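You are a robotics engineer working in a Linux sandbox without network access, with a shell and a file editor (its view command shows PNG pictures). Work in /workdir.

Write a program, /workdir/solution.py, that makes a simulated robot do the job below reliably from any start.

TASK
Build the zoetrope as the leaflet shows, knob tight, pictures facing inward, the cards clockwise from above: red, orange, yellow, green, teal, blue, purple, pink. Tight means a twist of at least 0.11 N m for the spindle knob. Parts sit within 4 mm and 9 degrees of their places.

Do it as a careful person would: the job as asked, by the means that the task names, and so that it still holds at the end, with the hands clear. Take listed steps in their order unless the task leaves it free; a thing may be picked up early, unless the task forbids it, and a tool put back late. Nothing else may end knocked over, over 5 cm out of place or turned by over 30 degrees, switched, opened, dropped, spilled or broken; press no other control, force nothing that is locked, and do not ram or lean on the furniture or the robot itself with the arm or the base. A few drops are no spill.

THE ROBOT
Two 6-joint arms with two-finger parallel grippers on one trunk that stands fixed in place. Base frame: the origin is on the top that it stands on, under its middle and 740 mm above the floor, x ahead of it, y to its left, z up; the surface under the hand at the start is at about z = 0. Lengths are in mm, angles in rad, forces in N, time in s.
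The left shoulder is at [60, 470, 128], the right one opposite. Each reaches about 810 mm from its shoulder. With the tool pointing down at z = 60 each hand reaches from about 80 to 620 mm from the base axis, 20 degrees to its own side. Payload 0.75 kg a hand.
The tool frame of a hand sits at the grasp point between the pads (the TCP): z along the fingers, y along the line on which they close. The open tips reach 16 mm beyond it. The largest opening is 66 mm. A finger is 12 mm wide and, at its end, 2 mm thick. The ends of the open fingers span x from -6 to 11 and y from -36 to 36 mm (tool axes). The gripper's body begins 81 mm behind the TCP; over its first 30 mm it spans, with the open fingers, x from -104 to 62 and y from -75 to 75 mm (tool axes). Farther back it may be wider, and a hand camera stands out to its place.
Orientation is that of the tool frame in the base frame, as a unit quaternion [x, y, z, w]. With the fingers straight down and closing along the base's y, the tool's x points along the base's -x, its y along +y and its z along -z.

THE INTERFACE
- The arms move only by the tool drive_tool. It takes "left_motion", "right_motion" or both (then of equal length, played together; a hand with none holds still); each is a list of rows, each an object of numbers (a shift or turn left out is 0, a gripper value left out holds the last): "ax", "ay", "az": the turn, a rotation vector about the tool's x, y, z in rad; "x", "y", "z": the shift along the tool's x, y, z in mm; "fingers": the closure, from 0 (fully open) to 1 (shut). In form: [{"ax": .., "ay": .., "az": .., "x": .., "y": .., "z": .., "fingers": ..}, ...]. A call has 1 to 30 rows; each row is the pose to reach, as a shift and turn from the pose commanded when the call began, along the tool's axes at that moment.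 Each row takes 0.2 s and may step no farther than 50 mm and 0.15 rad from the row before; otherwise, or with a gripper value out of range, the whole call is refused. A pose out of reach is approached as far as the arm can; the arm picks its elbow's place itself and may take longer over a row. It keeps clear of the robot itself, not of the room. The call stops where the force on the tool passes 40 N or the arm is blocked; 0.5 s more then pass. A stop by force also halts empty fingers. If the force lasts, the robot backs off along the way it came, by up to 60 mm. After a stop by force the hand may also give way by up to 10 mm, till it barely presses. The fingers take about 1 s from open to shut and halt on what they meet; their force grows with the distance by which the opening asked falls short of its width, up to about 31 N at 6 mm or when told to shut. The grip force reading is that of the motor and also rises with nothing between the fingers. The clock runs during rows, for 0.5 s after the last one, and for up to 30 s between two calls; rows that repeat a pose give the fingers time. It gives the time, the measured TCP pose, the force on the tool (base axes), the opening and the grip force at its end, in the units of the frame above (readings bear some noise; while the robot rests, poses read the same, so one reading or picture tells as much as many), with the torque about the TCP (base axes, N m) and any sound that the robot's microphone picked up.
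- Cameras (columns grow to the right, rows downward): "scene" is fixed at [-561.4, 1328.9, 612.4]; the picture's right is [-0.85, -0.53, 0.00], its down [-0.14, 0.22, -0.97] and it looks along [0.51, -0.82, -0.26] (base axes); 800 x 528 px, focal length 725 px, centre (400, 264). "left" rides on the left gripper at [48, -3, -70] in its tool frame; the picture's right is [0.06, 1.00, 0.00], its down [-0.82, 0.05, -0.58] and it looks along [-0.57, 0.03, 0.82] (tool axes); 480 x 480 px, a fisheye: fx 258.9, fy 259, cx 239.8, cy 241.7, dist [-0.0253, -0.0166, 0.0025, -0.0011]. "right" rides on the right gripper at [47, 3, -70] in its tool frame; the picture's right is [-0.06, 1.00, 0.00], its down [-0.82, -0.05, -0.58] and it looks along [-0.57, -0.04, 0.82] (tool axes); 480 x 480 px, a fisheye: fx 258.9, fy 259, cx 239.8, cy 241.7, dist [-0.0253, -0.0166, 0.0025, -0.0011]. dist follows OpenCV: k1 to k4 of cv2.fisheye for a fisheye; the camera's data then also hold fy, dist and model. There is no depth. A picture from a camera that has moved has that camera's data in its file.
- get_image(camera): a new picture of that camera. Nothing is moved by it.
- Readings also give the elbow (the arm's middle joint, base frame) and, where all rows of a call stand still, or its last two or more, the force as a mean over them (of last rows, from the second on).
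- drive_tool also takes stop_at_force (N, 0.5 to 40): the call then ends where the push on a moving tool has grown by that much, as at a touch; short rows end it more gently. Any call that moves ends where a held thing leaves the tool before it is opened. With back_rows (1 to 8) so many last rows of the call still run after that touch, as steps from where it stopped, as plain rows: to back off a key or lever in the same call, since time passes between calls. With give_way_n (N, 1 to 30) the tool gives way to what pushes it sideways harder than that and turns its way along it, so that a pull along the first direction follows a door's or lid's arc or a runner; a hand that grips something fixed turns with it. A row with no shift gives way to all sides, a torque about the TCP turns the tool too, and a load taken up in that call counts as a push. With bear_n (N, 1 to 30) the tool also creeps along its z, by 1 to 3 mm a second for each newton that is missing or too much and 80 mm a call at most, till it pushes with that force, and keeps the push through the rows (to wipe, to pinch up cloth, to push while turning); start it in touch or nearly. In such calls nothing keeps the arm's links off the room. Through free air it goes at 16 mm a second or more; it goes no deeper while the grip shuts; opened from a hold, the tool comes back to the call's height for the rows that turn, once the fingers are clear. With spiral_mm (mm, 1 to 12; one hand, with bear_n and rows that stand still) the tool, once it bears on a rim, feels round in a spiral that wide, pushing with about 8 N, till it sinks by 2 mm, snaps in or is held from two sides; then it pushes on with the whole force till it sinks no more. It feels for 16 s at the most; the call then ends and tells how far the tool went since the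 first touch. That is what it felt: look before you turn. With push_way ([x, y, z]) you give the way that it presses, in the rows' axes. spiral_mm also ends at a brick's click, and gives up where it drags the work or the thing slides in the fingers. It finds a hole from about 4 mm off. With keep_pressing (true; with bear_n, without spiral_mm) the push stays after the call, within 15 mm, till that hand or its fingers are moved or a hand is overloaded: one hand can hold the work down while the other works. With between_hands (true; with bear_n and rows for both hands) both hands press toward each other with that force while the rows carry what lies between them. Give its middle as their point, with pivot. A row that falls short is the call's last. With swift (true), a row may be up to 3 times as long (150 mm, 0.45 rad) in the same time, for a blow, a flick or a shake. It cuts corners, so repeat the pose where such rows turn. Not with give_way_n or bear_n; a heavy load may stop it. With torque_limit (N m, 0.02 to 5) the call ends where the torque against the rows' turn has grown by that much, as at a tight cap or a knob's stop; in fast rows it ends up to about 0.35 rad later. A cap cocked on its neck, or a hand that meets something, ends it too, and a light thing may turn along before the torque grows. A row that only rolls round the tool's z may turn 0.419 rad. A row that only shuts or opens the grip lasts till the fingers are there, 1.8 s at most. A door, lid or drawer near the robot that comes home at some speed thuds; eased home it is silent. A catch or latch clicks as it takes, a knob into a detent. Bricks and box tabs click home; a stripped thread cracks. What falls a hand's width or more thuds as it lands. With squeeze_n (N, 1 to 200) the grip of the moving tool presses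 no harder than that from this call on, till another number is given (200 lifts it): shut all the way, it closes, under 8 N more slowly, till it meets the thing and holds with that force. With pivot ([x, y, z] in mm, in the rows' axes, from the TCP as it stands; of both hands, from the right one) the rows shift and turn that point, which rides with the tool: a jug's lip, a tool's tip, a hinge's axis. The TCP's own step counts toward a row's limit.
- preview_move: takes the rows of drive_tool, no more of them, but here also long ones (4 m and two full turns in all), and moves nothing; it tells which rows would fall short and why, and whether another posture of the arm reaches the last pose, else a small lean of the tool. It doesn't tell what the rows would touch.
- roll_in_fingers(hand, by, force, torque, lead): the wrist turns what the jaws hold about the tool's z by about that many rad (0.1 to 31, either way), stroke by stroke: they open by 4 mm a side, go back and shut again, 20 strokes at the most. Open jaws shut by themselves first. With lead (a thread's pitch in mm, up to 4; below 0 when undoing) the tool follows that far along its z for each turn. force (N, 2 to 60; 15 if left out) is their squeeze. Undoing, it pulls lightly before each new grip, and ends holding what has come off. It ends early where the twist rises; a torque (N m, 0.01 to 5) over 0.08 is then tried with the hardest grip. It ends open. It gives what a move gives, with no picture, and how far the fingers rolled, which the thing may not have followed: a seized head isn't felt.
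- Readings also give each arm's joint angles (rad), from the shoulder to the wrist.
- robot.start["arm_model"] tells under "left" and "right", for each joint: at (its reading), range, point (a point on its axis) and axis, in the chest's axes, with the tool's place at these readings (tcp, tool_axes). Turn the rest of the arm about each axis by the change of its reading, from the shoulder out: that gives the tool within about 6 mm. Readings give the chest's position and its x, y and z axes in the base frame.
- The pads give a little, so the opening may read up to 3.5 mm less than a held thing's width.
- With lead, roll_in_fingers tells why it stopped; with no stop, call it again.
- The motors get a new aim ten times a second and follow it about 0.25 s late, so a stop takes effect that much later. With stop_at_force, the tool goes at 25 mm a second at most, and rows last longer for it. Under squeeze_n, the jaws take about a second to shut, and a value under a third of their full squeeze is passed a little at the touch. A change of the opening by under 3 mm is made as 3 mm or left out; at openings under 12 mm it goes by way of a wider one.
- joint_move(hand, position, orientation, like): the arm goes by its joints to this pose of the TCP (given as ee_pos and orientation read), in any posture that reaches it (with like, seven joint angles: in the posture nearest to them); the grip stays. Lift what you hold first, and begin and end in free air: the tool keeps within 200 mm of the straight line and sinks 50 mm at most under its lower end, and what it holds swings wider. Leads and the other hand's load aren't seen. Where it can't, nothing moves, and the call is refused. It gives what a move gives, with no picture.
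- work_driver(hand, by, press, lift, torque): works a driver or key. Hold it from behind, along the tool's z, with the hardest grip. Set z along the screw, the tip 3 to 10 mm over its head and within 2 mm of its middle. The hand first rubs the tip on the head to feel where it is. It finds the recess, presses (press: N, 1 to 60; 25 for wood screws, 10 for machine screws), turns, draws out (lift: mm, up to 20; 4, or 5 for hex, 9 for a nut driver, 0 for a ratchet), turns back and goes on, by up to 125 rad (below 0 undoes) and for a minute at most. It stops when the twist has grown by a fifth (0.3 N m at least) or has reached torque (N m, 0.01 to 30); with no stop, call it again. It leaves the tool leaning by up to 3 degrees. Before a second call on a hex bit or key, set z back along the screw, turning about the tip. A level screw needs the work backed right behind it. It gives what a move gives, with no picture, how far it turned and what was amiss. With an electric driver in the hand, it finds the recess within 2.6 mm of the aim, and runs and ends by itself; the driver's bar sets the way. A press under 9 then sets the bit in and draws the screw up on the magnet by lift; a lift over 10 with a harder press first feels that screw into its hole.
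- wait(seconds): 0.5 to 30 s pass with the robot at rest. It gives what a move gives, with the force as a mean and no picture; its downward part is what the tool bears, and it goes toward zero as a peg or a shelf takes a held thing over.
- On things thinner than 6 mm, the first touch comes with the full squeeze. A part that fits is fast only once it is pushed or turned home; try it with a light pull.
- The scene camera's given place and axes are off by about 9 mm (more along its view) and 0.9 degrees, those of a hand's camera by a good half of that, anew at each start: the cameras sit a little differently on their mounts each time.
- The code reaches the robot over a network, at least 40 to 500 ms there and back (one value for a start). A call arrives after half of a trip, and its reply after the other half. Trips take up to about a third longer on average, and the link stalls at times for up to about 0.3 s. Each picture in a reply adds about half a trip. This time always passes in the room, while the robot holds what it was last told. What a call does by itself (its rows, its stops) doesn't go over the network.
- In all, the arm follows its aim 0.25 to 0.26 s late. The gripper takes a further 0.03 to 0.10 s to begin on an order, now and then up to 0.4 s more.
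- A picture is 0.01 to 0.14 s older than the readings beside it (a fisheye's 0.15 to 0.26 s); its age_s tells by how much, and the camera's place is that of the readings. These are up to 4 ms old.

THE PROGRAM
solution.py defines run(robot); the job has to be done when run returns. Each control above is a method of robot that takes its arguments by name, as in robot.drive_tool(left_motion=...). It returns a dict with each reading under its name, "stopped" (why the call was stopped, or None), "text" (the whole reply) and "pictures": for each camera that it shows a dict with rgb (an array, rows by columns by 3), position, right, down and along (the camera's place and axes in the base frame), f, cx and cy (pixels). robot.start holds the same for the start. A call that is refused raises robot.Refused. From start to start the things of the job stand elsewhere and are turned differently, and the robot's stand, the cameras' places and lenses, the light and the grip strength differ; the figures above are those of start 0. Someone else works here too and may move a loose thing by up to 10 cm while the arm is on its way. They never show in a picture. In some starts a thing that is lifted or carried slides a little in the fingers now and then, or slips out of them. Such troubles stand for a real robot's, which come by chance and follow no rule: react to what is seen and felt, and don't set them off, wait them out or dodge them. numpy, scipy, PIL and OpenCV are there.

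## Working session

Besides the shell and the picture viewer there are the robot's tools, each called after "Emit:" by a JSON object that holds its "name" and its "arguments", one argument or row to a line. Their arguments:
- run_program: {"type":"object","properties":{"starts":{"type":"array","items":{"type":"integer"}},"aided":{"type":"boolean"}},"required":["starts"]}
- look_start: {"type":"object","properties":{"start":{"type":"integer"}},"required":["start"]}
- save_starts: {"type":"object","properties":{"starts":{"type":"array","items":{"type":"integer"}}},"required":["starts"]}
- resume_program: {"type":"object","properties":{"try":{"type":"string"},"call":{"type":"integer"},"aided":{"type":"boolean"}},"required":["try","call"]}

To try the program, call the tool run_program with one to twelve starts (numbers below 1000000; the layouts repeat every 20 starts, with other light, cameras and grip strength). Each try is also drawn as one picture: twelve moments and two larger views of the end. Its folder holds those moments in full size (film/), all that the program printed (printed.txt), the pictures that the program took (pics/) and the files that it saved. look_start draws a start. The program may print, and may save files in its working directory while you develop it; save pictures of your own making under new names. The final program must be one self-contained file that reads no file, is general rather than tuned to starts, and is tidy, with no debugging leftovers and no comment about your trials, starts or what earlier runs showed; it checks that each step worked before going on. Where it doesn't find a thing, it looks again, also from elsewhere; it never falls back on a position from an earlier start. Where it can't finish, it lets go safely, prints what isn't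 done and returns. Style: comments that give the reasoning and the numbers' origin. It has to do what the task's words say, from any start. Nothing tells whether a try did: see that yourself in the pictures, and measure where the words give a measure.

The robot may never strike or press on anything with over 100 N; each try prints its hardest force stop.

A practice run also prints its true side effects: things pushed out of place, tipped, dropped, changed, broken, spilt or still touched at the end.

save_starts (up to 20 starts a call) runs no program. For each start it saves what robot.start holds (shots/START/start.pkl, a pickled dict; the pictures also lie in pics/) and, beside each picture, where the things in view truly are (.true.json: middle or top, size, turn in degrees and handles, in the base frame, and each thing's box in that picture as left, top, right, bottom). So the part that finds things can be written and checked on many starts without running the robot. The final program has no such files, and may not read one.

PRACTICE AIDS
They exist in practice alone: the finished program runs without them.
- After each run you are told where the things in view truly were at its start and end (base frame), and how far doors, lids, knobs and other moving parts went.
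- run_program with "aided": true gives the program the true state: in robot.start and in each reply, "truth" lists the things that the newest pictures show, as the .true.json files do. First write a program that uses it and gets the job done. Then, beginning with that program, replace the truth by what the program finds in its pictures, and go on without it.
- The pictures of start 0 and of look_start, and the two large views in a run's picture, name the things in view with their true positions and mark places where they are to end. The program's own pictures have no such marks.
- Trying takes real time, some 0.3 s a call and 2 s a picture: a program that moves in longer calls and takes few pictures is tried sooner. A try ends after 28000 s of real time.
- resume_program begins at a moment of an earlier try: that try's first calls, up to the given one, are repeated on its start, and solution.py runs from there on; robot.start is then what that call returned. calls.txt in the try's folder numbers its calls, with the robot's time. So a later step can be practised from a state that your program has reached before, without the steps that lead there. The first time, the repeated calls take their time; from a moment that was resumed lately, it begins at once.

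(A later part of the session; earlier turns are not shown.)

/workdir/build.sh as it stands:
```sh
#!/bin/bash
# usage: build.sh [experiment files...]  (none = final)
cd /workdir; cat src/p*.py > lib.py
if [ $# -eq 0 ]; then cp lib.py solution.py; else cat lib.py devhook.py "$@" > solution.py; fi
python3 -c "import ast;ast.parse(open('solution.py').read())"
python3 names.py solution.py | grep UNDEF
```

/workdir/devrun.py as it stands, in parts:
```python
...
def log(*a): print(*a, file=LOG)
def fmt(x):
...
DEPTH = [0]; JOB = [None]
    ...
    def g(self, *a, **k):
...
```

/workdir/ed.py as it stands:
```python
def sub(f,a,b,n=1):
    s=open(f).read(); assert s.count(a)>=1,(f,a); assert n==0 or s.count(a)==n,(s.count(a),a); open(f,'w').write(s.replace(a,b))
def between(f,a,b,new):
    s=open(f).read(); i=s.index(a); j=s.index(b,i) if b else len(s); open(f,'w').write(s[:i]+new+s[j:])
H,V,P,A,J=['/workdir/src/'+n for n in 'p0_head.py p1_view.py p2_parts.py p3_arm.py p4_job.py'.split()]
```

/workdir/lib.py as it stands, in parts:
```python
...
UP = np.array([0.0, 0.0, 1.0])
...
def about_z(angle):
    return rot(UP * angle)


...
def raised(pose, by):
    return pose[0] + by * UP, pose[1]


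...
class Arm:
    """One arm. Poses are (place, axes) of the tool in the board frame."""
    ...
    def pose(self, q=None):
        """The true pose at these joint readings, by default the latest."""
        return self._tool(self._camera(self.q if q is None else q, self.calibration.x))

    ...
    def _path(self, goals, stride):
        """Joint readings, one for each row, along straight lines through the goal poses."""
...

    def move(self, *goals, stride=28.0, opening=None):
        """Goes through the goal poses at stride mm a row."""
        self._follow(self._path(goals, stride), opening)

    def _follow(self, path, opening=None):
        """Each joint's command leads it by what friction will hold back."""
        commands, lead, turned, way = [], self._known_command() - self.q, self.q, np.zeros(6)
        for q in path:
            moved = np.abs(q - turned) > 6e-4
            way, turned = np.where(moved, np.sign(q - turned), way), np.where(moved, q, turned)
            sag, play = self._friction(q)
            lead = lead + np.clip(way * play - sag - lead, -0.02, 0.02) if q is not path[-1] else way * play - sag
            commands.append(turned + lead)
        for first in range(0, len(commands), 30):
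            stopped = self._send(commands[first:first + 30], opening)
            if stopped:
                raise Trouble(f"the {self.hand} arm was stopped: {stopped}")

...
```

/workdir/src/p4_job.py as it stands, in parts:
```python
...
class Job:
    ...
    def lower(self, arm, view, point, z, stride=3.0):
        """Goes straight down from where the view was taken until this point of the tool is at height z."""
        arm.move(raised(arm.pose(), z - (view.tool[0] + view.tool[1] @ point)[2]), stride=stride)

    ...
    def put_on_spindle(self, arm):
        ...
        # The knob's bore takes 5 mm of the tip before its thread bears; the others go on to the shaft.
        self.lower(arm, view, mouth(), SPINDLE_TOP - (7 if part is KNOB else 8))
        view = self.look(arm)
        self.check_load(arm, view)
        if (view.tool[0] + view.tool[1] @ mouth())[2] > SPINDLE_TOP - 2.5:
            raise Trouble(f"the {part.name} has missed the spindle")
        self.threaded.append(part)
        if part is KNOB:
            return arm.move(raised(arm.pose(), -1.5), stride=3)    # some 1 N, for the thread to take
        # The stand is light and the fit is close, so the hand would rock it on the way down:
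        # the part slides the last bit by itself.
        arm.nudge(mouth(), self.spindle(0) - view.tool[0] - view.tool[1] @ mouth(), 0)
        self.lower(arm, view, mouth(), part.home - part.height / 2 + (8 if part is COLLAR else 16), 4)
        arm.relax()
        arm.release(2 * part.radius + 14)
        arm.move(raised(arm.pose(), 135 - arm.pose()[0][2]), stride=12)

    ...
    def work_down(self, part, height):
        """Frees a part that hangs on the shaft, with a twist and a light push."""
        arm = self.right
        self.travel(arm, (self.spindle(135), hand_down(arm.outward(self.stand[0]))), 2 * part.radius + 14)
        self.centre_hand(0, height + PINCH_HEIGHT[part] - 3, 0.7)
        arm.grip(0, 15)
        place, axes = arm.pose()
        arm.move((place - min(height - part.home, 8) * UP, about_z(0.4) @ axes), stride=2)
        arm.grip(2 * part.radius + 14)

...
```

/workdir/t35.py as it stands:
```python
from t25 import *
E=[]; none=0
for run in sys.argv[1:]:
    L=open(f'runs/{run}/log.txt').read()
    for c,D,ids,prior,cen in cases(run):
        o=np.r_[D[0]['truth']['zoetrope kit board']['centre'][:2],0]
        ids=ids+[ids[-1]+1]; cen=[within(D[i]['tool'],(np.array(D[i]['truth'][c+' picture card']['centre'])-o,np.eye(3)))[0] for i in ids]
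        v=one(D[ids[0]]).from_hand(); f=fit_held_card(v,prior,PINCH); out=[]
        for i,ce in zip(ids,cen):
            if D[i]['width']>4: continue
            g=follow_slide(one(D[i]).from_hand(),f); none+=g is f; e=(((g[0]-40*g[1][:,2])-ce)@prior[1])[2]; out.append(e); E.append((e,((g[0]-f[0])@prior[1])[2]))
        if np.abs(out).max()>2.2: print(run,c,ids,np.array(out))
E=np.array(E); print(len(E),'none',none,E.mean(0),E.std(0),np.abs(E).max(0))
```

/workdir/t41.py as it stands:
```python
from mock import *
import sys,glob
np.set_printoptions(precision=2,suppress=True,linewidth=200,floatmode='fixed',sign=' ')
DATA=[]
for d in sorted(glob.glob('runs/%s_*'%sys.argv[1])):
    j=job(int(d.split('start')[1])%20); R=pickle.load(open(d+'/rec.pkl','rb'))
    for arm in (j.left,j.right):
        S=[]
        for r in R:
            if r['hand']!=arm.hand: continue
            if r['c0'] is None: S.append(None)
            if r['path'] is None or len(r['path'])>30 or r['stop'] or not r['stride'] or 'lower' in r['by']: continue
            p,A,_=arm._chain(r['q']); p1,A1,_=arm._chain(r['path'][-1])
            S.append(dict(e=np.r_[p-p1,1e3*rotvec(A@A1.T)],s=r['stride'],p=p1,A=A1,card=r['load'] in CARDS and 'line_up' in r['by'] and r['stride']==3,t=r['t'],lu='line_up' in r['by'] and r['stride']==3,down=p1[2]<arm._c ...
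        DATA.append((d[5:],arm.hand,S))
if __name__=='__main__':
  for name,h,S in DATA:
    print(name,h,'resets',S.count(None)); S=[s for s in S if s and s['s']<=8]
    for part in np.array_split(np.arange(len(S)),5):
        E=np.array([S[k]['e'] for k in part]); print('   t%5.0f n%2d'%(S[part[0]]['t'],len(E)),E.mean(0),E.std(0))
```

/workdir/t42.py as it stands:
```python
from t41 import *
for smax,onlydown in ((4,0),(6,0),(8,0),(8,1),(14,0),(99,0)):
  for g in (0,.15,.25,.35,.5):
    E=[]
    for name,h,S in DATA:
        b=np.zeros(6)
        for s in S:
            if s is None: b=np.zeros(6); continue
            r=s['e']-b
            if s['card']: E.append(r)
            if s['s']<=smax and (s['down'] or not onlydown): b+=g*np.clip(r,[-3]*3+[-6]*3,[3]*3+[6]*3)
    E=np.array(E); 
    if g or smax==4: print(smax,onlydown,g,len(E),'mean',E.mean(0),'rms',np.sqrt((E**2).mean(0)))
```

```bash
cd /workdir && python3 - <<'EOF'
from ed import *
between(A,"    def move(self, *goals, stride=28.0, opening=None):","    def _follow(",'''    def move(self, *goals, stride=28.0, opening=None):
        """Goes through the goal poses in free air, at stride mm a row. The tracked command strays from the
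        true one by some millimetres as the rows add up. Where a slow move ends tells by how much; a
        quarter of it is believed, as each end also scatters by a millimetre."""
        path = self._path(goals, stride)
        self._follow(path, opening)
        if stride <= 8 and self.command is not None:
            missed = np.linalg.norm(self.pose()[0] - goals[-1][0])
            self.command = self.command + (self.q - path[-1]) / 4 / max(1, missed / 4)

    def press(self, goal, stride=3.0):
        """Goes slowly to a pose that may lie beyond a touch. The arm gives way by 1.5 mm a newton."""
        self._follow(self._path([goal], stride))

''')
sub(J,"arm.move(raised(arm.pose(), z - (view.tool[0] + view.tool[1] @ point)[2]), stride=stride)","arm.press(raised(arm.pose(), z - (view.tool[0] + view.tool[1] @ point)[2]), stride)")
sub(J,"return arm.move(raised(arm.pose(), -1.5), stride=3)","return arm.press(raised(arm.pose(), -1.5))")
sub(J,"arm.move((place - min(height - part.home, 8) * UP, about_z(0.4) @ axes), stride=2)","arm.press((place - min(height - part.home, 8) * UP, about_z(0.4) @ axes), 2)")
EOF
cat >> devrun.py <<'EOF'
_press = Arm.press
def _p(self, g, *a):
    _press(self, g, *a); log('  ' * DEPTH[0] + 'move', self.hand, fmt(g), '3.0', 'err', self.pose()[0] - g[0])
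Arm.press = _p
EOF
sed -n '/def line_up/,/def lower/p' src/p4_job.py | head -5; grep -n "lead" src/p4_job.py; grep CHECKPOINT runs/029_start9/log.txt runs/029_start12/log.txt | grep red
```

```text
    def line_up(self, arm, point, aim, tolerance):
        """Brings a point of the tool to its aim, by looking and correcting. aim(view) gives the place and the
        hand's axes that are wanted. tolerance is how far the point may stay off along the tool's x and y, and
        how far too high. Returns the last view."""
        lead, moved = np.zeros(3), False
105:        raise Trouble("no way of the hands leads there")
119:        lead, moved = np.zeros(3), False
126:            lead, moved = lead + moved * np.clip(shift, -4, 4) / 2, False
130:                goal, moved = (place + lead - axes @ point(), axes), True
runs/029_start9/log.txt:CHECKPOINT red call 293 t 434.2
runs/029_start12/log.txt:CHECKPOINT red call 345 t 541.4
```

```bash
cd /workdir && ./build.sh devrun.py
```

```text
(no output)
```

Emit:
{"name": "run_program", "arguments": {
  "starts": [9,12,11,15,16,17],
  "aided": true
}}

```text
start 9: the program ran to its end; ended at 1128 s after 757 calls; force stops 0; side effects: none; picture: runs/030_start9/film.png
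truly, at the start (base frame, mm): bearing collar middle [267.0, -125.0, 15.0], turned -107.0 degrees; slotted turntable middle [316.0, 120.0, 22.0], turned -46.0 degrees; red picture card middle [433.0, 161.0, 49.0], turned -90.0 degrees; orange picture card middle [348.0, -199.0, 49.0], turned -90.0 degrees; yellow picture card middle [433.0, -184.0, 49.0], turned -90.0 degrees; green picture card middle [433.0, 91.0, 49.0], turned -90.0 degrees; teal picture card middle [348.0, -284.0, 49.0], turned -90.0 degrees; blue picture card middle [433.0, -324.0, 49.0], turned -90.0 degrees; purple picture card middle [433.0, 231.0, 49.0], turned -90.0 degrees; pink picture card middle [433.0, -254.0, 49.0], turned -90.0 degrees; spindle knob middle [369.0, -336.0, 14.0], turned -87.0 degrees; spindle stand middle [358.0, -49.0, 45.0], turned -90.0 degrees; zoetrope kit board middle [348.0, -49.0, 13.0], turned -90.0 degrees; zoetrope leaflet middle [642.0, -71.0, 133.0], turned -101.0 degrees
truly, at the end (base frame, mm): slotted turntable middle [357.0, -49.0, 56.0], turned 179.0 degrees; red picture card middle [355.0, -111.0, 81.0], turned 178.0 degrees; orange picture card middle [312.0, -92.0, 81.0], turned 134.0 degrees; yellow picture card middle [294.0, -47.0, 81.0], turned 89.0 degrees; green picture card middle [314.0, -4.0, 81.0], turned 43.0 degrees; teal picture card middle [358.0, 13.0, 81.0], turned -1.0 degrees; blue picture card middle [401.0, -6.0, 81.0], turned -46.0 degrees; purple picture card middle [418.0, -50.0, 81.0], turned -91.0 degrees; pink picture card middle [399.0, -94.0, 81.0], turned -136.0 degrees; spindle knob middle [357.0, -49.0, 79.0], turned 6.0 degrees; spindle stand middle [357.0, -49.0, 45.0], turned -90.0 degrees; zoetrope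 kit board middle [347.0, -49.0, 13.0], turned -90.0 degrees
The zoetrope is built.

start 12: the program ran to its end; ended at 1262 s after 755 calls; force stops 0; side effects: none; picture: runs/030_start12/film.png
truly, at the start (base frame, mm): bearing collar middle [137.0, -70.0, 8.0], turned 68.0 degrees; slotted turntable middle [320.0, 271.0, 22.0], turned -171.0 degrees; red picture card middle [433.0, 161.0, 49.0], turned -90.0 degrees; orange picture card middle [348.0, -199.0, 49.0], turned -90.0 degrees; yellow picture card middle [433.0, -184.0, 49.0], turned -90.0 degrees; green picture card middle [433.0, 91.0, 49.0], turned -90.0 degrees; teal picture card middle [348.0, -284.0, 49.0], turned -90.0 degrees; blue picture card middle [433.0, -324.0, 49.0], turned -90.0 degrees; purple picture card middle [433.0, 231.0, 49.0], turned -90.0 degrees; pink picture card middle [433.0, -254.0, 49.0], turned -90.0 degrees; spindle knob middle [280.0, -53.0, 14.0], turned 98.0 degrees; spindle stand middle [358.0, -49.0, 45.0], turned -90.0 degrees; zoetrope kit board middle [348.0, -49.0, 13.0], turned -90.0 degrees; zoetrope leaflet middle [639.0, -21.0, 133.0], turned -98.0 degrees
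truly, at the end (base frame, mm): slotted turntable middle [358.0, -49.0, 56.0], turned 46.0 degrees; red picture card middle [359.0, -111.0, 81.0], turned -178.0 degrees; orange picture card middle [317.0, -91.0, 81.0], turned 136.0 degrees; yellow picture card middle [296.0, -50.0, 81.0], turned 92.0 degrees; green picture card middle [313.0, -6.0, 81.0], turned 46.0 degrees; teal picture card middle [356.0, 13.0, 81.0], turned 1.0 degrees; blue picture card middle [401.0, -4.0, 81.0], turned -44.0 degrees; purple picture card middle [419.0, -48.0, 81.0], turned -89.0 degrees; pink picture card middle [402.0, -92.0, 81.0], turned -133.0 degrees; spindle knob middle [358.0, -49.0, 79.0], turned 164.0 degrees; spindle stand middle [358.0, -49.0, 45.0], turned -90.0 degrees; zoetrope kit board middle [348.0, -49.0, 13.0], turned -90.0 degrees
The zoetrope is built.

start 11: the program ran to its end; ended at 1083 s after 782 calls; force stops 0; side effects: none; picture: runs/030_start11/film.png
truly, at the start (base frame, mm): bearing collar middle [225.0, -174.0, 15.0], turned 48.0 degrees; slotted turntable middle [309.0, 198.0, 22.0], turned -5.0 degrees; red picture card middle [433.0, 161.0, 49.0], turned -90.0 degrees; orange picture card middle [348.0, -199.0, 49.0], turned -90.0 degrees; yellow picture card middle [433.0, -184.0, 49.0], turned -90.0 degrees; green picture card middle [433.0, 91.0, 49.0], turned -90.0 degrees; teal picture card middle [348.0, -284.0, 49.0], turned -90.0 degrees; blue picture card middle [433.0, -324.0, 49.0], turned -90.0 degrees; purple picture card middle [433.0, 231.0, 49.0], turned -90.0 degrees; pink picture card middle [433.0, -254.0, 49.0], turned -90.0 degrees; spindle knob middle [311.0, -176.0, 14.0], turned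 -86.0 degrees; spindle stand middle [358.0, -49.0, 45.0], turned -90.0 degrees; zoetrope kit board middle [348.0, -49.0, 13.0], turned -90.0 degrees; zoetrope leaflet middle [634.0, -21.0, 133.0], turned -92.0 degrees
truly, at the end (base frame, mm): slotted turntable middle [357.0, -48.0, 56.0], turned -133.0 degrees; red picture card middle [360.0, -110.0, 81.0], turned -178.0 degrees; orange picture card middle [315.0, -94.0, 81.0], turned 137.0 degrees; yellow picture card middle [295.0, -51.0, 81.0], turned 92.0 degrees; green picture card middle [312.0, -6.0, 81.0], turned 48.0 degrees; teal picture card middle [355.0, 14.0, 81.0], turned 3.0 degrees; blue picture card middle [399.0, -3.0, 81.0], turned -43.0 degrees; purple picture card middle [419.0, -46.0, 81.0], turned -88.0 degrees; pink picture card middle [403.0, -90.0, 81.0], turned -132.0 degrees; spindle knob middle [358.0, -48.0, 79.0], turned -11.0 degrees; spindle stand middle [358.0, -48.0, 45.0], turned -90.0 degrees; zoetrope kit board middle [348.0, -49.0, 13.0], turned -90.0 degrees
The zoetrope is built.

start 15: the program ran to its end; ended at 1071 s after 713 calls; force stops 0; side effects: none; picture: runs/030_start15/film.png
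truly, at the start (base frame, mm): bearing collar middle [166.0, -84.0, 8.0], turned -139.0 degrees; slotted turntable middle [256.0, 165.0, 22.0], turned -34.0 degrees; red picture card middle [433.0, 161.0, 49.0], turned -90.0 degrees; orange picture card middle [348.0, -199.0, 49.0], turned -90.0 degrees; yellow picture card middle [433.0, -184.0, 49.0], turned -90.0 degrees; green picture card middle [433.0, 91.0, 49.0], turned -90.0 degrees; teal picture card middle [348.0, -284.0, 49.0], turned -90.0 degrees; blue picture card middle [433.0, -324.0, 49.0], turned -90.0 degrees; purple picture card middle [433.0, 231.0, 49.0], turned -90.0 degrees; pink picture card middle [433.0, -254.0, 49.0], turned -90.0 degrees; spindle knob middle [291.0, -345.0, 14.0], turned -97.0 degrees; spindle stand middle [358.0, -49.0, 45.0], turned -90.0 degrees; zoetrope kit board middle [348.0, -49.0, 13.0], turned -90.0 degrees; zoetrope leaflet middle [602.0, 33.0, 133.0], turned -88.0 degrees
truly, at the end (base frame, mm): slotted turntable middle [357.0, -49.0, 56.0], turned 179.0 degrees; red picture card middle [357.0, -110.0, 81.0], turned 180.0 degrees; orange picture card middle [315.0, -90.0, 81.0], turned 134.0 degrees; yellow picture card middle [296.0, -48.0, 81.0], turned 89.0 degrees; green picture card middle [314.0, -4.0, 81.0], turned 45.0 degrees; teal picture card middle [358.0, 14.0, 81.0], turned 0.0 degrees; blue picture card middle [402.0, -5.0, 81.0], turned -45.0 degrees; purple picture card middle [419.0, -49.0, 81.0], turned -90.0 degrees; pink picture card middle [401.0, -93.0, 81.0], turned -136.0 degrees; spindle knob middle [358.0, -49.0, 79.0], turned -62.0 degrees; spindle stand middle [358.0, -49.0, 45.0], turned -90.0 degrees; zoetrope kit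 board middle [348.0, -49.0, 13.0], turned -90.0 degrees; zoetrope leaflet middle [602.0, 33.0, 133.0], turned -88.0 degrees
The zoetrope is built.

start 16: the program ran to its end; ended at 1105 s after 744 calls; force stops 0; side effects: none; picture: runs/030_start16/film.png
truly, at the start (base frame, mm): bearing collar middle [182.0, -133.0, 15.0], turned -90.0 degrees; slotted turntable middle [256.0, 266.0, 22.0], turned 30.0 degrees; red picture card middle [383.0, 161.0, 49.0], turned -90.0 degrees; orange picture card middle [298.0, -199.0, 49.0], turned -90.0 degrees; yellow picture card middle [383.0, -184.0, 49.0], turned -90.0 degrees; green picture card middle [383.0, 91.0, 49.0], turned -90.0 degrees; teal picture card middle [298.0, -284.0, 49.0], turned -90.0 degrees; blue picture card middle [383.0, -324.0, 49.0], turned -90.0 degrees; purple picture card middle [383.0, 231.0, 49.0], turned -90.0 degrees; pink picture card middle [383.0, -254.0, 49.0], turned -90.0 degrees; spindle knob middle [414.0, -133.0, 14.0], turned 171.0 degrees; spindle stand middle [308.0, -49.0, 45.0], turned -90.0 degrees; zoetrope kit board middle [298.0, -49.0, 13.0], turned -90.0 degrees; zoetrope leaflet middle [572.0, -1.0, 133.0], turned -97.0 degrees
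truly, at the end (base frame, mm): slotted turntable middle [308.0, -49.0, 56.0], turned -135.0 degrees; red picture card middle [307.0, -111.0, 81.0], turned 180.0 degrees; orange picture card middle [264.0, -93.0, 81.0], turned 134.0 degrees; yellow picture card middle [246.0, -49.0, 81.0], turned 89.0 degrees; green picture card middle [265.0, -5.0, 81.0], turned 44.0 degrees; teal picture card middle [308.0, 13.0, 81.0], turned 0.0 degrees; blue picture card middle [352.0, -6.0, 81.0], turned -45.0 degrees; purple picture card middle [370.0, -49.0, 81.0], turned -91.0 degrees; pink picture card middle [351.0, -93.0, 81.0], turned -136.0 degrees; spindle knob middle [308.0, -49.0, 79.0], turned 46.0 degrees; spindle stand middle [308.0, -49.0, 45.0], turned -90.0 degrees; zoetrope kit board middle [298.0, -49.0, 13.0], turned -90.0 degrees
The zoetrope is built.

start 17: the program ran to its end; ended at 1077 s after 719 calls; force stops 0; side effects: none; picture: runs/030_start17/film.png
truly, at the start (base frame, mm): bearing collar middle [153.0, -94.0, 8.0], turned -25.0 degrees; slotted turntable middle [244.0, 163.0, 22.0], turned 160.0 degrees; red picture card middle [433.0, 161.0, 49.0], turned -90.0 degrees; orange picture card middle [348.0, -199.0, 49.0], turned -90.0 degrees; yellow picture card middle [433.0, -184.0, 49.0], turned -90.0 degrees; green picture card middle [433.0, 91.0, 49.0], turned -90.0 degrees; teal picture card middle [348.0, -284.0, 49.0], turned -90.0 degrees; blue picture card middle [433.0, -324.0, 49.0], turned -90.0 degrees; purple picture card middle [433.0, 231.0, 49.0], turned -90.0 degrees; pink picture card middle [433.0, -254.0, 49.0], turned -90.0 degrees; spindle knob middle [236.0, 25.0, 14.0], turned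 163.0 degrees; spindle stand middle [358.0, -49.0, 45.0], turned -90.0 degrees; zoetrope kit board middle [348.0, -49.0, 13.0], turned -90.0 degrees; zoetrope leaflet middle [636.0, -168.0, 133.0], turned -85.0 degrees
truly, at the end (base frame, mm): slotted turntable middle [357.0, -49.0, 56.0], turned 45.0 degrees; red picture card middle [357.0, -111.0, 81.0], turned -180.0 degrees; orange picture card middle [314.0, -93.0, 81.0], turned 134.0 degrees; yellow picture card middle [296.0, -49.0, 81.0], turned 90.0 degrees; green picture card middle [313.0, -6.0, 81.0], turned 45.0 degrees; teal picture card middle [357.0, 13.0, 81.0], turned 1.0 degrees; blue picture card middle [401.0, -5.0, 81.0], turned -44.0 degrees; purple picture card middle [419.0, -49.0, 81.0], turned -90.0 degrees; pink picture card middle [400.0, -91.0, 81.0], turned -135.0 degrees; spindle knob middle [358.0, -49.0, 79.0], turned 149.0 degrees; spindle stand middle [358.0, -49.0, 45.0], turned -90.0 degrees; zoetrope kit board middle [348.0, -49.0, 13.0], turned -90.0 degrees; zoetrope leaflet middle [636.0, -168.0, 133.0], turned -85.0 degrees
The zoetrope is built.
```

```bash
cd /workdir; python3 sm.py 030 | cut -c1-420; grep -c SLID runs/030_*/log.txt
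```

```text
030_start9  757 1127.6 198 | unloc 2 | ring no 0 | tw .01 .12 .11 .15 .14 .17 .16 .19 .19 | knob 5 6 | cards 0/0 0/0 1/0 0/0 0/0 -0/0 -1/0 -0/0
     ['the green card has missed its slot'] []
030_start11  782 1083.3 191 | unloc 1 | ring no 0 | tw .04 .13 .13 .15 .17 .18 .11 .16 .13 .12 .11 .08 .04 .10 .12 .15 .17 .19 .17 .21 | knob -12 -11 | cards 0/0 0/0 0/0 -0/0 0/0 -0/0 0/0 0/0
     ['the pink card has missed its slot'] []
030_start12  755 1261.9 186 | unloc 0 | ring no 0 | tw .00 .12 .13 .15 .14 .15 .14 .17 .19 .19 | knob 163 164 | cards 0/0 -3/5 0/0 0/0 0/0 0/0 -1/0 -0/0
     ['the pink card has missed its slot'] []
030_start15  713 1070.5 187 | unloc 0 | ring no 0 | tw .04 .13 .14 .14 .19 .18 | knob -63 -62 | cards -1/0 -3/5 -1/0 0/0 1/0 1/0 0/0 0/0
030_start16  744 1105.1 196 | unloc 0 | ring no 0 | tw .02 .11 .14 .16 .20 .17 | knob 45 46 | cards 0/0 0/0 0/0 -0/0 0/0 -0/0 0/0 -0/0
030_start17  719 1077.3 181 | unloc 1 | ring no 0 | tw .02 .10 .12 .15 .15 .18 .16 .16 .21 | knob 149 149 | cards 0/0 -0/0 -1/0 -0/0 0/0 0/0 0/0 -2/3
     ['the red card has missed its slot'] []
runs/030_start11/log.txt:2
runs/030_start12/log.txt:1
runs/030_start15/log.txt:0
runs/030_start16/log.txt:0
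runs/030_start17/log.txt:0
runs/030_start9/log.txt:2
```

View /workdir/runs/030_start16/film.png

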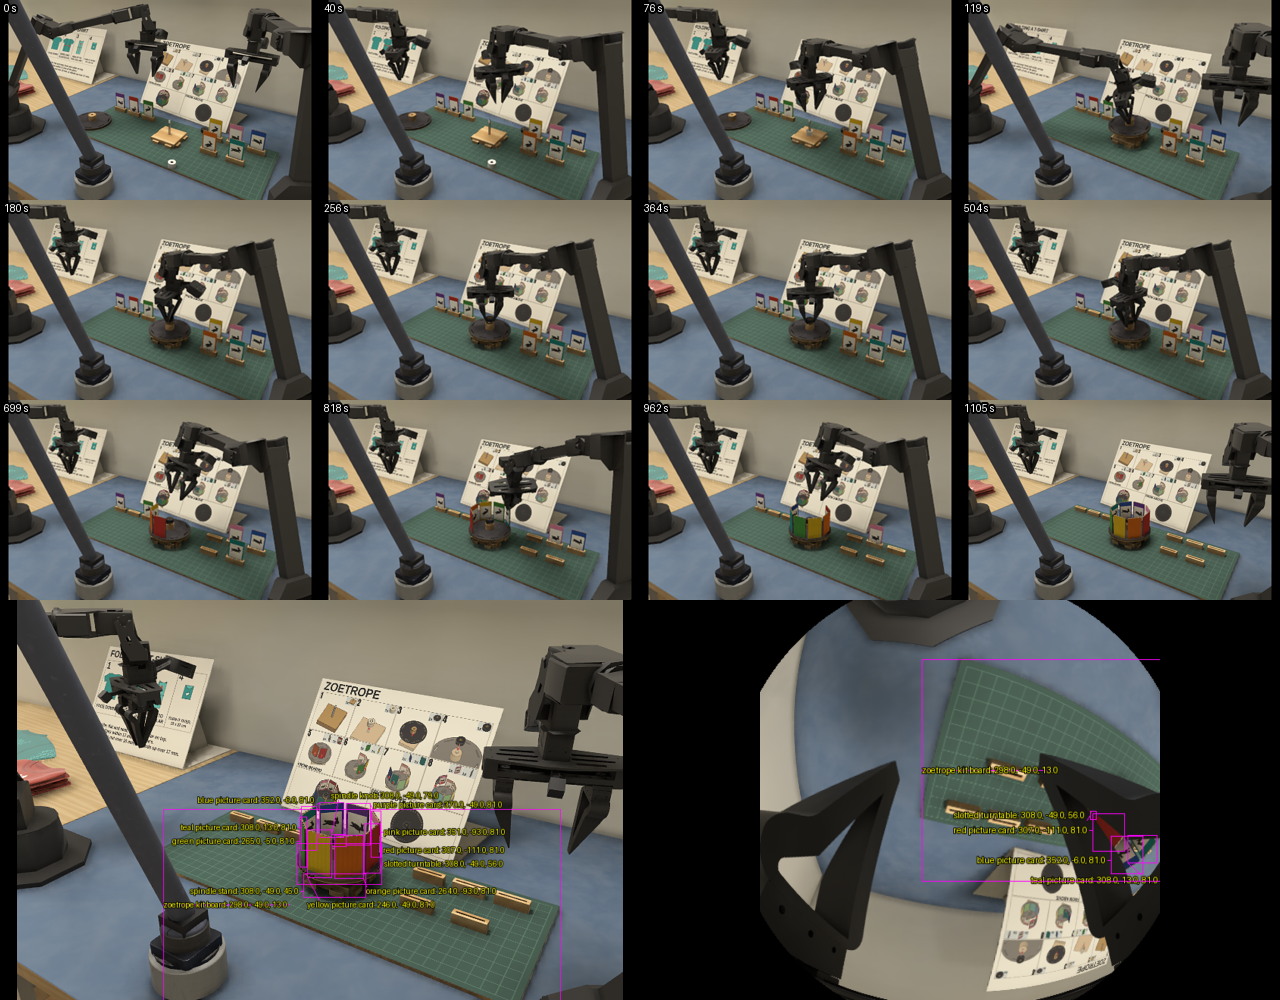

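```bash
cd /workdir && ls && wc -l src/* && cat build.sh && cat devrun.py && ls runs | tail -20
```

```text
__pycache__
all004.pkl
build.sh
dev.py
devhook.py
devrun.py
e1.py
e10.py
e2.py
e3.py
e4.py
e5.py
e6.py
e7.py
e8.py
e9.py
e_mast.py
ecommon.py
ed.py
fing.pkl
fing.py
kin0.py
lg.sh
lib.py
mock.py
mont.py
names.py
pics
runs
shots
sm.py
solution.py
src
start0
sum.py
t1.py
t10.py
t11.py
t12.py
t13.py
t14.py
t15.py
t16.py
t17.py
t18.py
t19.py
t2.py
t20.py
t21.py
t22.py
t23.py
t24.py
t25.py
t26.py
t27.py
t28.py
t29.py
t3.py
t30.py
t31.py
t32.py
t33.py
t34.py
t35.py
t36.py
t37.py
t38.py
t39.py
t4.py
t40.py
t41.py
t42.py
t5.py
t6.py
t7.py
t8.py
t9.py
v
vis0.py
  124 src/p0_head.py
  290 src/p1_view.py
  321 src/p2_parts.py
  305 src/p3_arm.py
  639 src/p4_job.py
 1679 total
#!/bin/bash
# usage: build.sh [experiment files...]  (none = final)
cd /workdir; cat src/p*.py > lib.py
if [ $# -eq 0 ]; then cp lib.py solution.py; else cat lib.py devhook.py "$@" > solution.py; fi
python3 -c "import ast;ast.parse(open('solution.py').read())"
python3 names.py solution.py | grep UNDEF
import sys, functools
LOG = open('log.txt', 'a', buffering=1)
def log(*a): print(*a, file=LOG)
def fmt(x):
    if isinstance(x, Arm): return x.hand
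    if isinstance(x, Round): return x.name
    if isinstance(x, View): return 'v%s' % getattr(x, 'id', '?')
    if isinstance(x, np.ndarray) and x.shape == (3, 3): return 'R' + str(tilt(x))
    if isinstance(x, np.ndarray): return str(x) if x.size < 9 else 'arr'
    if isinstance(x, (tuple, list)): return '(' + ' '.join(fmt(a) for a in x[:4]) + ')'
    if isinstance(x, float): return '%.3f' % x
    if callable(x): return ''
    return str(x)
DEPTH = [0]; JOB = [None]
def trace(cls, name, pre=True, extra=None):
    f = getattr(cls, name)
    def g(self, *a, **k):
        sp = JOB[0].robot; ind = '  ' * DEPTH[0]; head = '%s%s %s' % (ind, name, ' '.join(fmt(x) for x in a))
        if pre: log(head, '[call %d t %.0f]' % (sp.n, sp.t))
        DEPTH[0] += 1
        try: r = f(self, *a, **k)
        except Trouble as e: log(ind + name, 'TROUBLE', e); raise
        finally: DEPTH[0] -= 1
        if r is not None or not pre or extra: log(head if not pre else ind + name, '->', fmt(r), extra(self, r, *a) if extra else '')
        return r
    setattr(cls, name, g)
def truth_of(name):
    sp = JOB[0].robot
    for n, t in sp.truth.items():
        if n.startswith(name + ' ') or n.endswith(' ' + name): return 'T:%s y%d t%d' % (np.array(t['centre']) - sp.o, t['yaw'], t['tilt'])
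    return ''
def lname(a): return a.load if isinstance(a.load, str) else a.load.name if a.load else None
for n in 'survey search pick set_down put_on_spindle mount screw_down work_down tighten turn_table pick_card insert_card add_card line_up see_ring recover'.split():
    if hasattr(Job, n): trace(Job, n)
trace(Job, 'choose_grasp', False); trace(Job, 'sight', False, lambda j, r, v, p: truth_of(p.name)); trace(Job, 'close_on', False); trace(Job, 'twist', False)
trace(Job, 'height_on_spindle', False, lambda j, r, v, p: truth_of(p.name))
trace(Job, 'check_load', False, lambda j, r, a, v: '%s lean %.1f at %s %s' % (a.held[0], lean_for(a.held[1][:, 2]) / DEG, compose(v.tool, a.held)[0], truth_of(a.load.name)))
trace(Job, 'see_stand', False, lambda j, r, v: '%s %s' % (np.round(j.stand[0][:2], 2).tolist(), '' if j.table is None else '%s %.1f %s' % (tilt(j.table[1]), j.table[0][2], truth_of('turntable'))))
trace(Job, 'look', False, lambda j, r, a: '%s %s%s %s w%.1f %s' % ('' if r.located else 'UNLOC', r.tool[0], tilt(r.tool[1]), 'PRED %s' % (r.tool[0] - a.pose()[0]) if np.abs(r.tool[0] - a.pose()[0]).max() > .7 else '', a.width, truth_of(lname(a)) if a.load else ''))
trace(Arm, 'grip', False); trace(Arm, 'roll', False); trace(Arm, 'passes', False); trace(Job, 'lower', False)
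_move = Arm.move
def _m(self, *g, **k):
    _move(self, *g, **k); log('  ' * DEPTH[0] + 'move', self.hand, fmt(g[-1]), k.get('stride', ''), 'err', self.pose()[0] - g[-1][0])
Arm.move = _m
_fs = follow_slide
def follow_slide(v, pose):
    r = _fs(v, pose)
    if np.linalg.norm(r[0] - pose[0]) > 2: log("  " * DEPTH[0] + "SLID", r[0] - pose[0])
    return r
_fhc = fit_held_card
def fit_held_card(v, pose, pinch):
    r = _fhc(v, pose, pinch); log('  ' * DEPTH[0] + 'held card', r[0], 'foot', r[0] - 80 * r[1][:, 2]); return r
_st = stands_there
def stands_there(v, c, pose):
    r = _st(v, c, pose)
    if not r: log('  ring', c, None, truth_of(c))
    return r
LAST = [False]; _steps = Job.steps
def _s(self):
    for name, step in _steps(self):
        if name not in self.done and not LAST[0]:
            if name == STOP: raise Trouble('dev stop')
            checkpoint(self, self.robot, name.split()[0]); log('KNOB', truth_of('knob'))
        yield name, step
Job.steps = _s
_work = Job.work
def _w(self):
    try: _work(self)
    finally: LAST[0] = True
Job.work = _w
_Job = Job; STOP = None; RESUME = None
_run = run
def run(robot):
    global Job
    if RESUME: j = restore(RESUME, robot)
    else:
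        sp = Spy(robot); sp.o = np.r_[sp.truth['zoetrope kit board']['centre'][:2], 0] if sp.truth else 0; j = _Job(sp)
    JOB[0] = j; _Job.__new__ = lambda cls, r=None: j; _Job.__init__ = lambda s, r: None
    try: _run(j.robot)
    except Exception: log(traceback.format_exc()); print(traceback.format_exc()[-600:])
    log('END', j.done, j.robot.n, j.robot.t, j.robot.npic)
REC = []; TAG = ['']
_send = Arm._send
def _rs(self, commands, opening=None, **k):
    q0, t0, c0 = self.q, self.robot.t, self.command
    r = _send(self, commands, opening, **k)
    st = traceback.extract_stack(limit=8); REC.append(dict(hand=self.hand, t0=t0, t=self.robot.t, q0=q0, q=self.q, c0=c0, c=np.array(commands), by=[f.name for f in st], stride=TAG[0], path=PATH[0], fr=self._friction(self.q), load=lname(self), stop=r))
    PATH[0] = None
    return r
Arm._send = _rs
PATH = [None]; _fol = Arm._follow
def _rf(self, path, *a, **k): PATH[0] = np.array(path); return _fol(self, path, *a, **k)
Arm._follow = _rf
_mv = Arm.move
def _rm(self, *g, **k):
    TAG[0] = k.get('stride', 28)
    try: return _mv(self, *g, **k)
    finally: TAG[0] = 0
Arm.move = _rm
_run2 = run
def run(robot):
    try: _run2(robot)
    finally: pickle.dump(REC, open('rec.pkl', 'wb'))
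_press = Arm.press
def _p(self, g, *a):
    _press(self, g, *a); log('  ' * DEPTH[0] + 'move', self.hand, fmt(g), '3.0', 'err', self.pose()[0] - g[0])
Arm.press = _p
026_start10
026_start12
026_start6
027_start18
028_start12
028_start13
028_start14
028_start18
028_start19
028_start9
029_start12
029_start14
029_start18
029_start9
030_start11
030_start12
030_start15
030_start16
030_start17
030_start9
```

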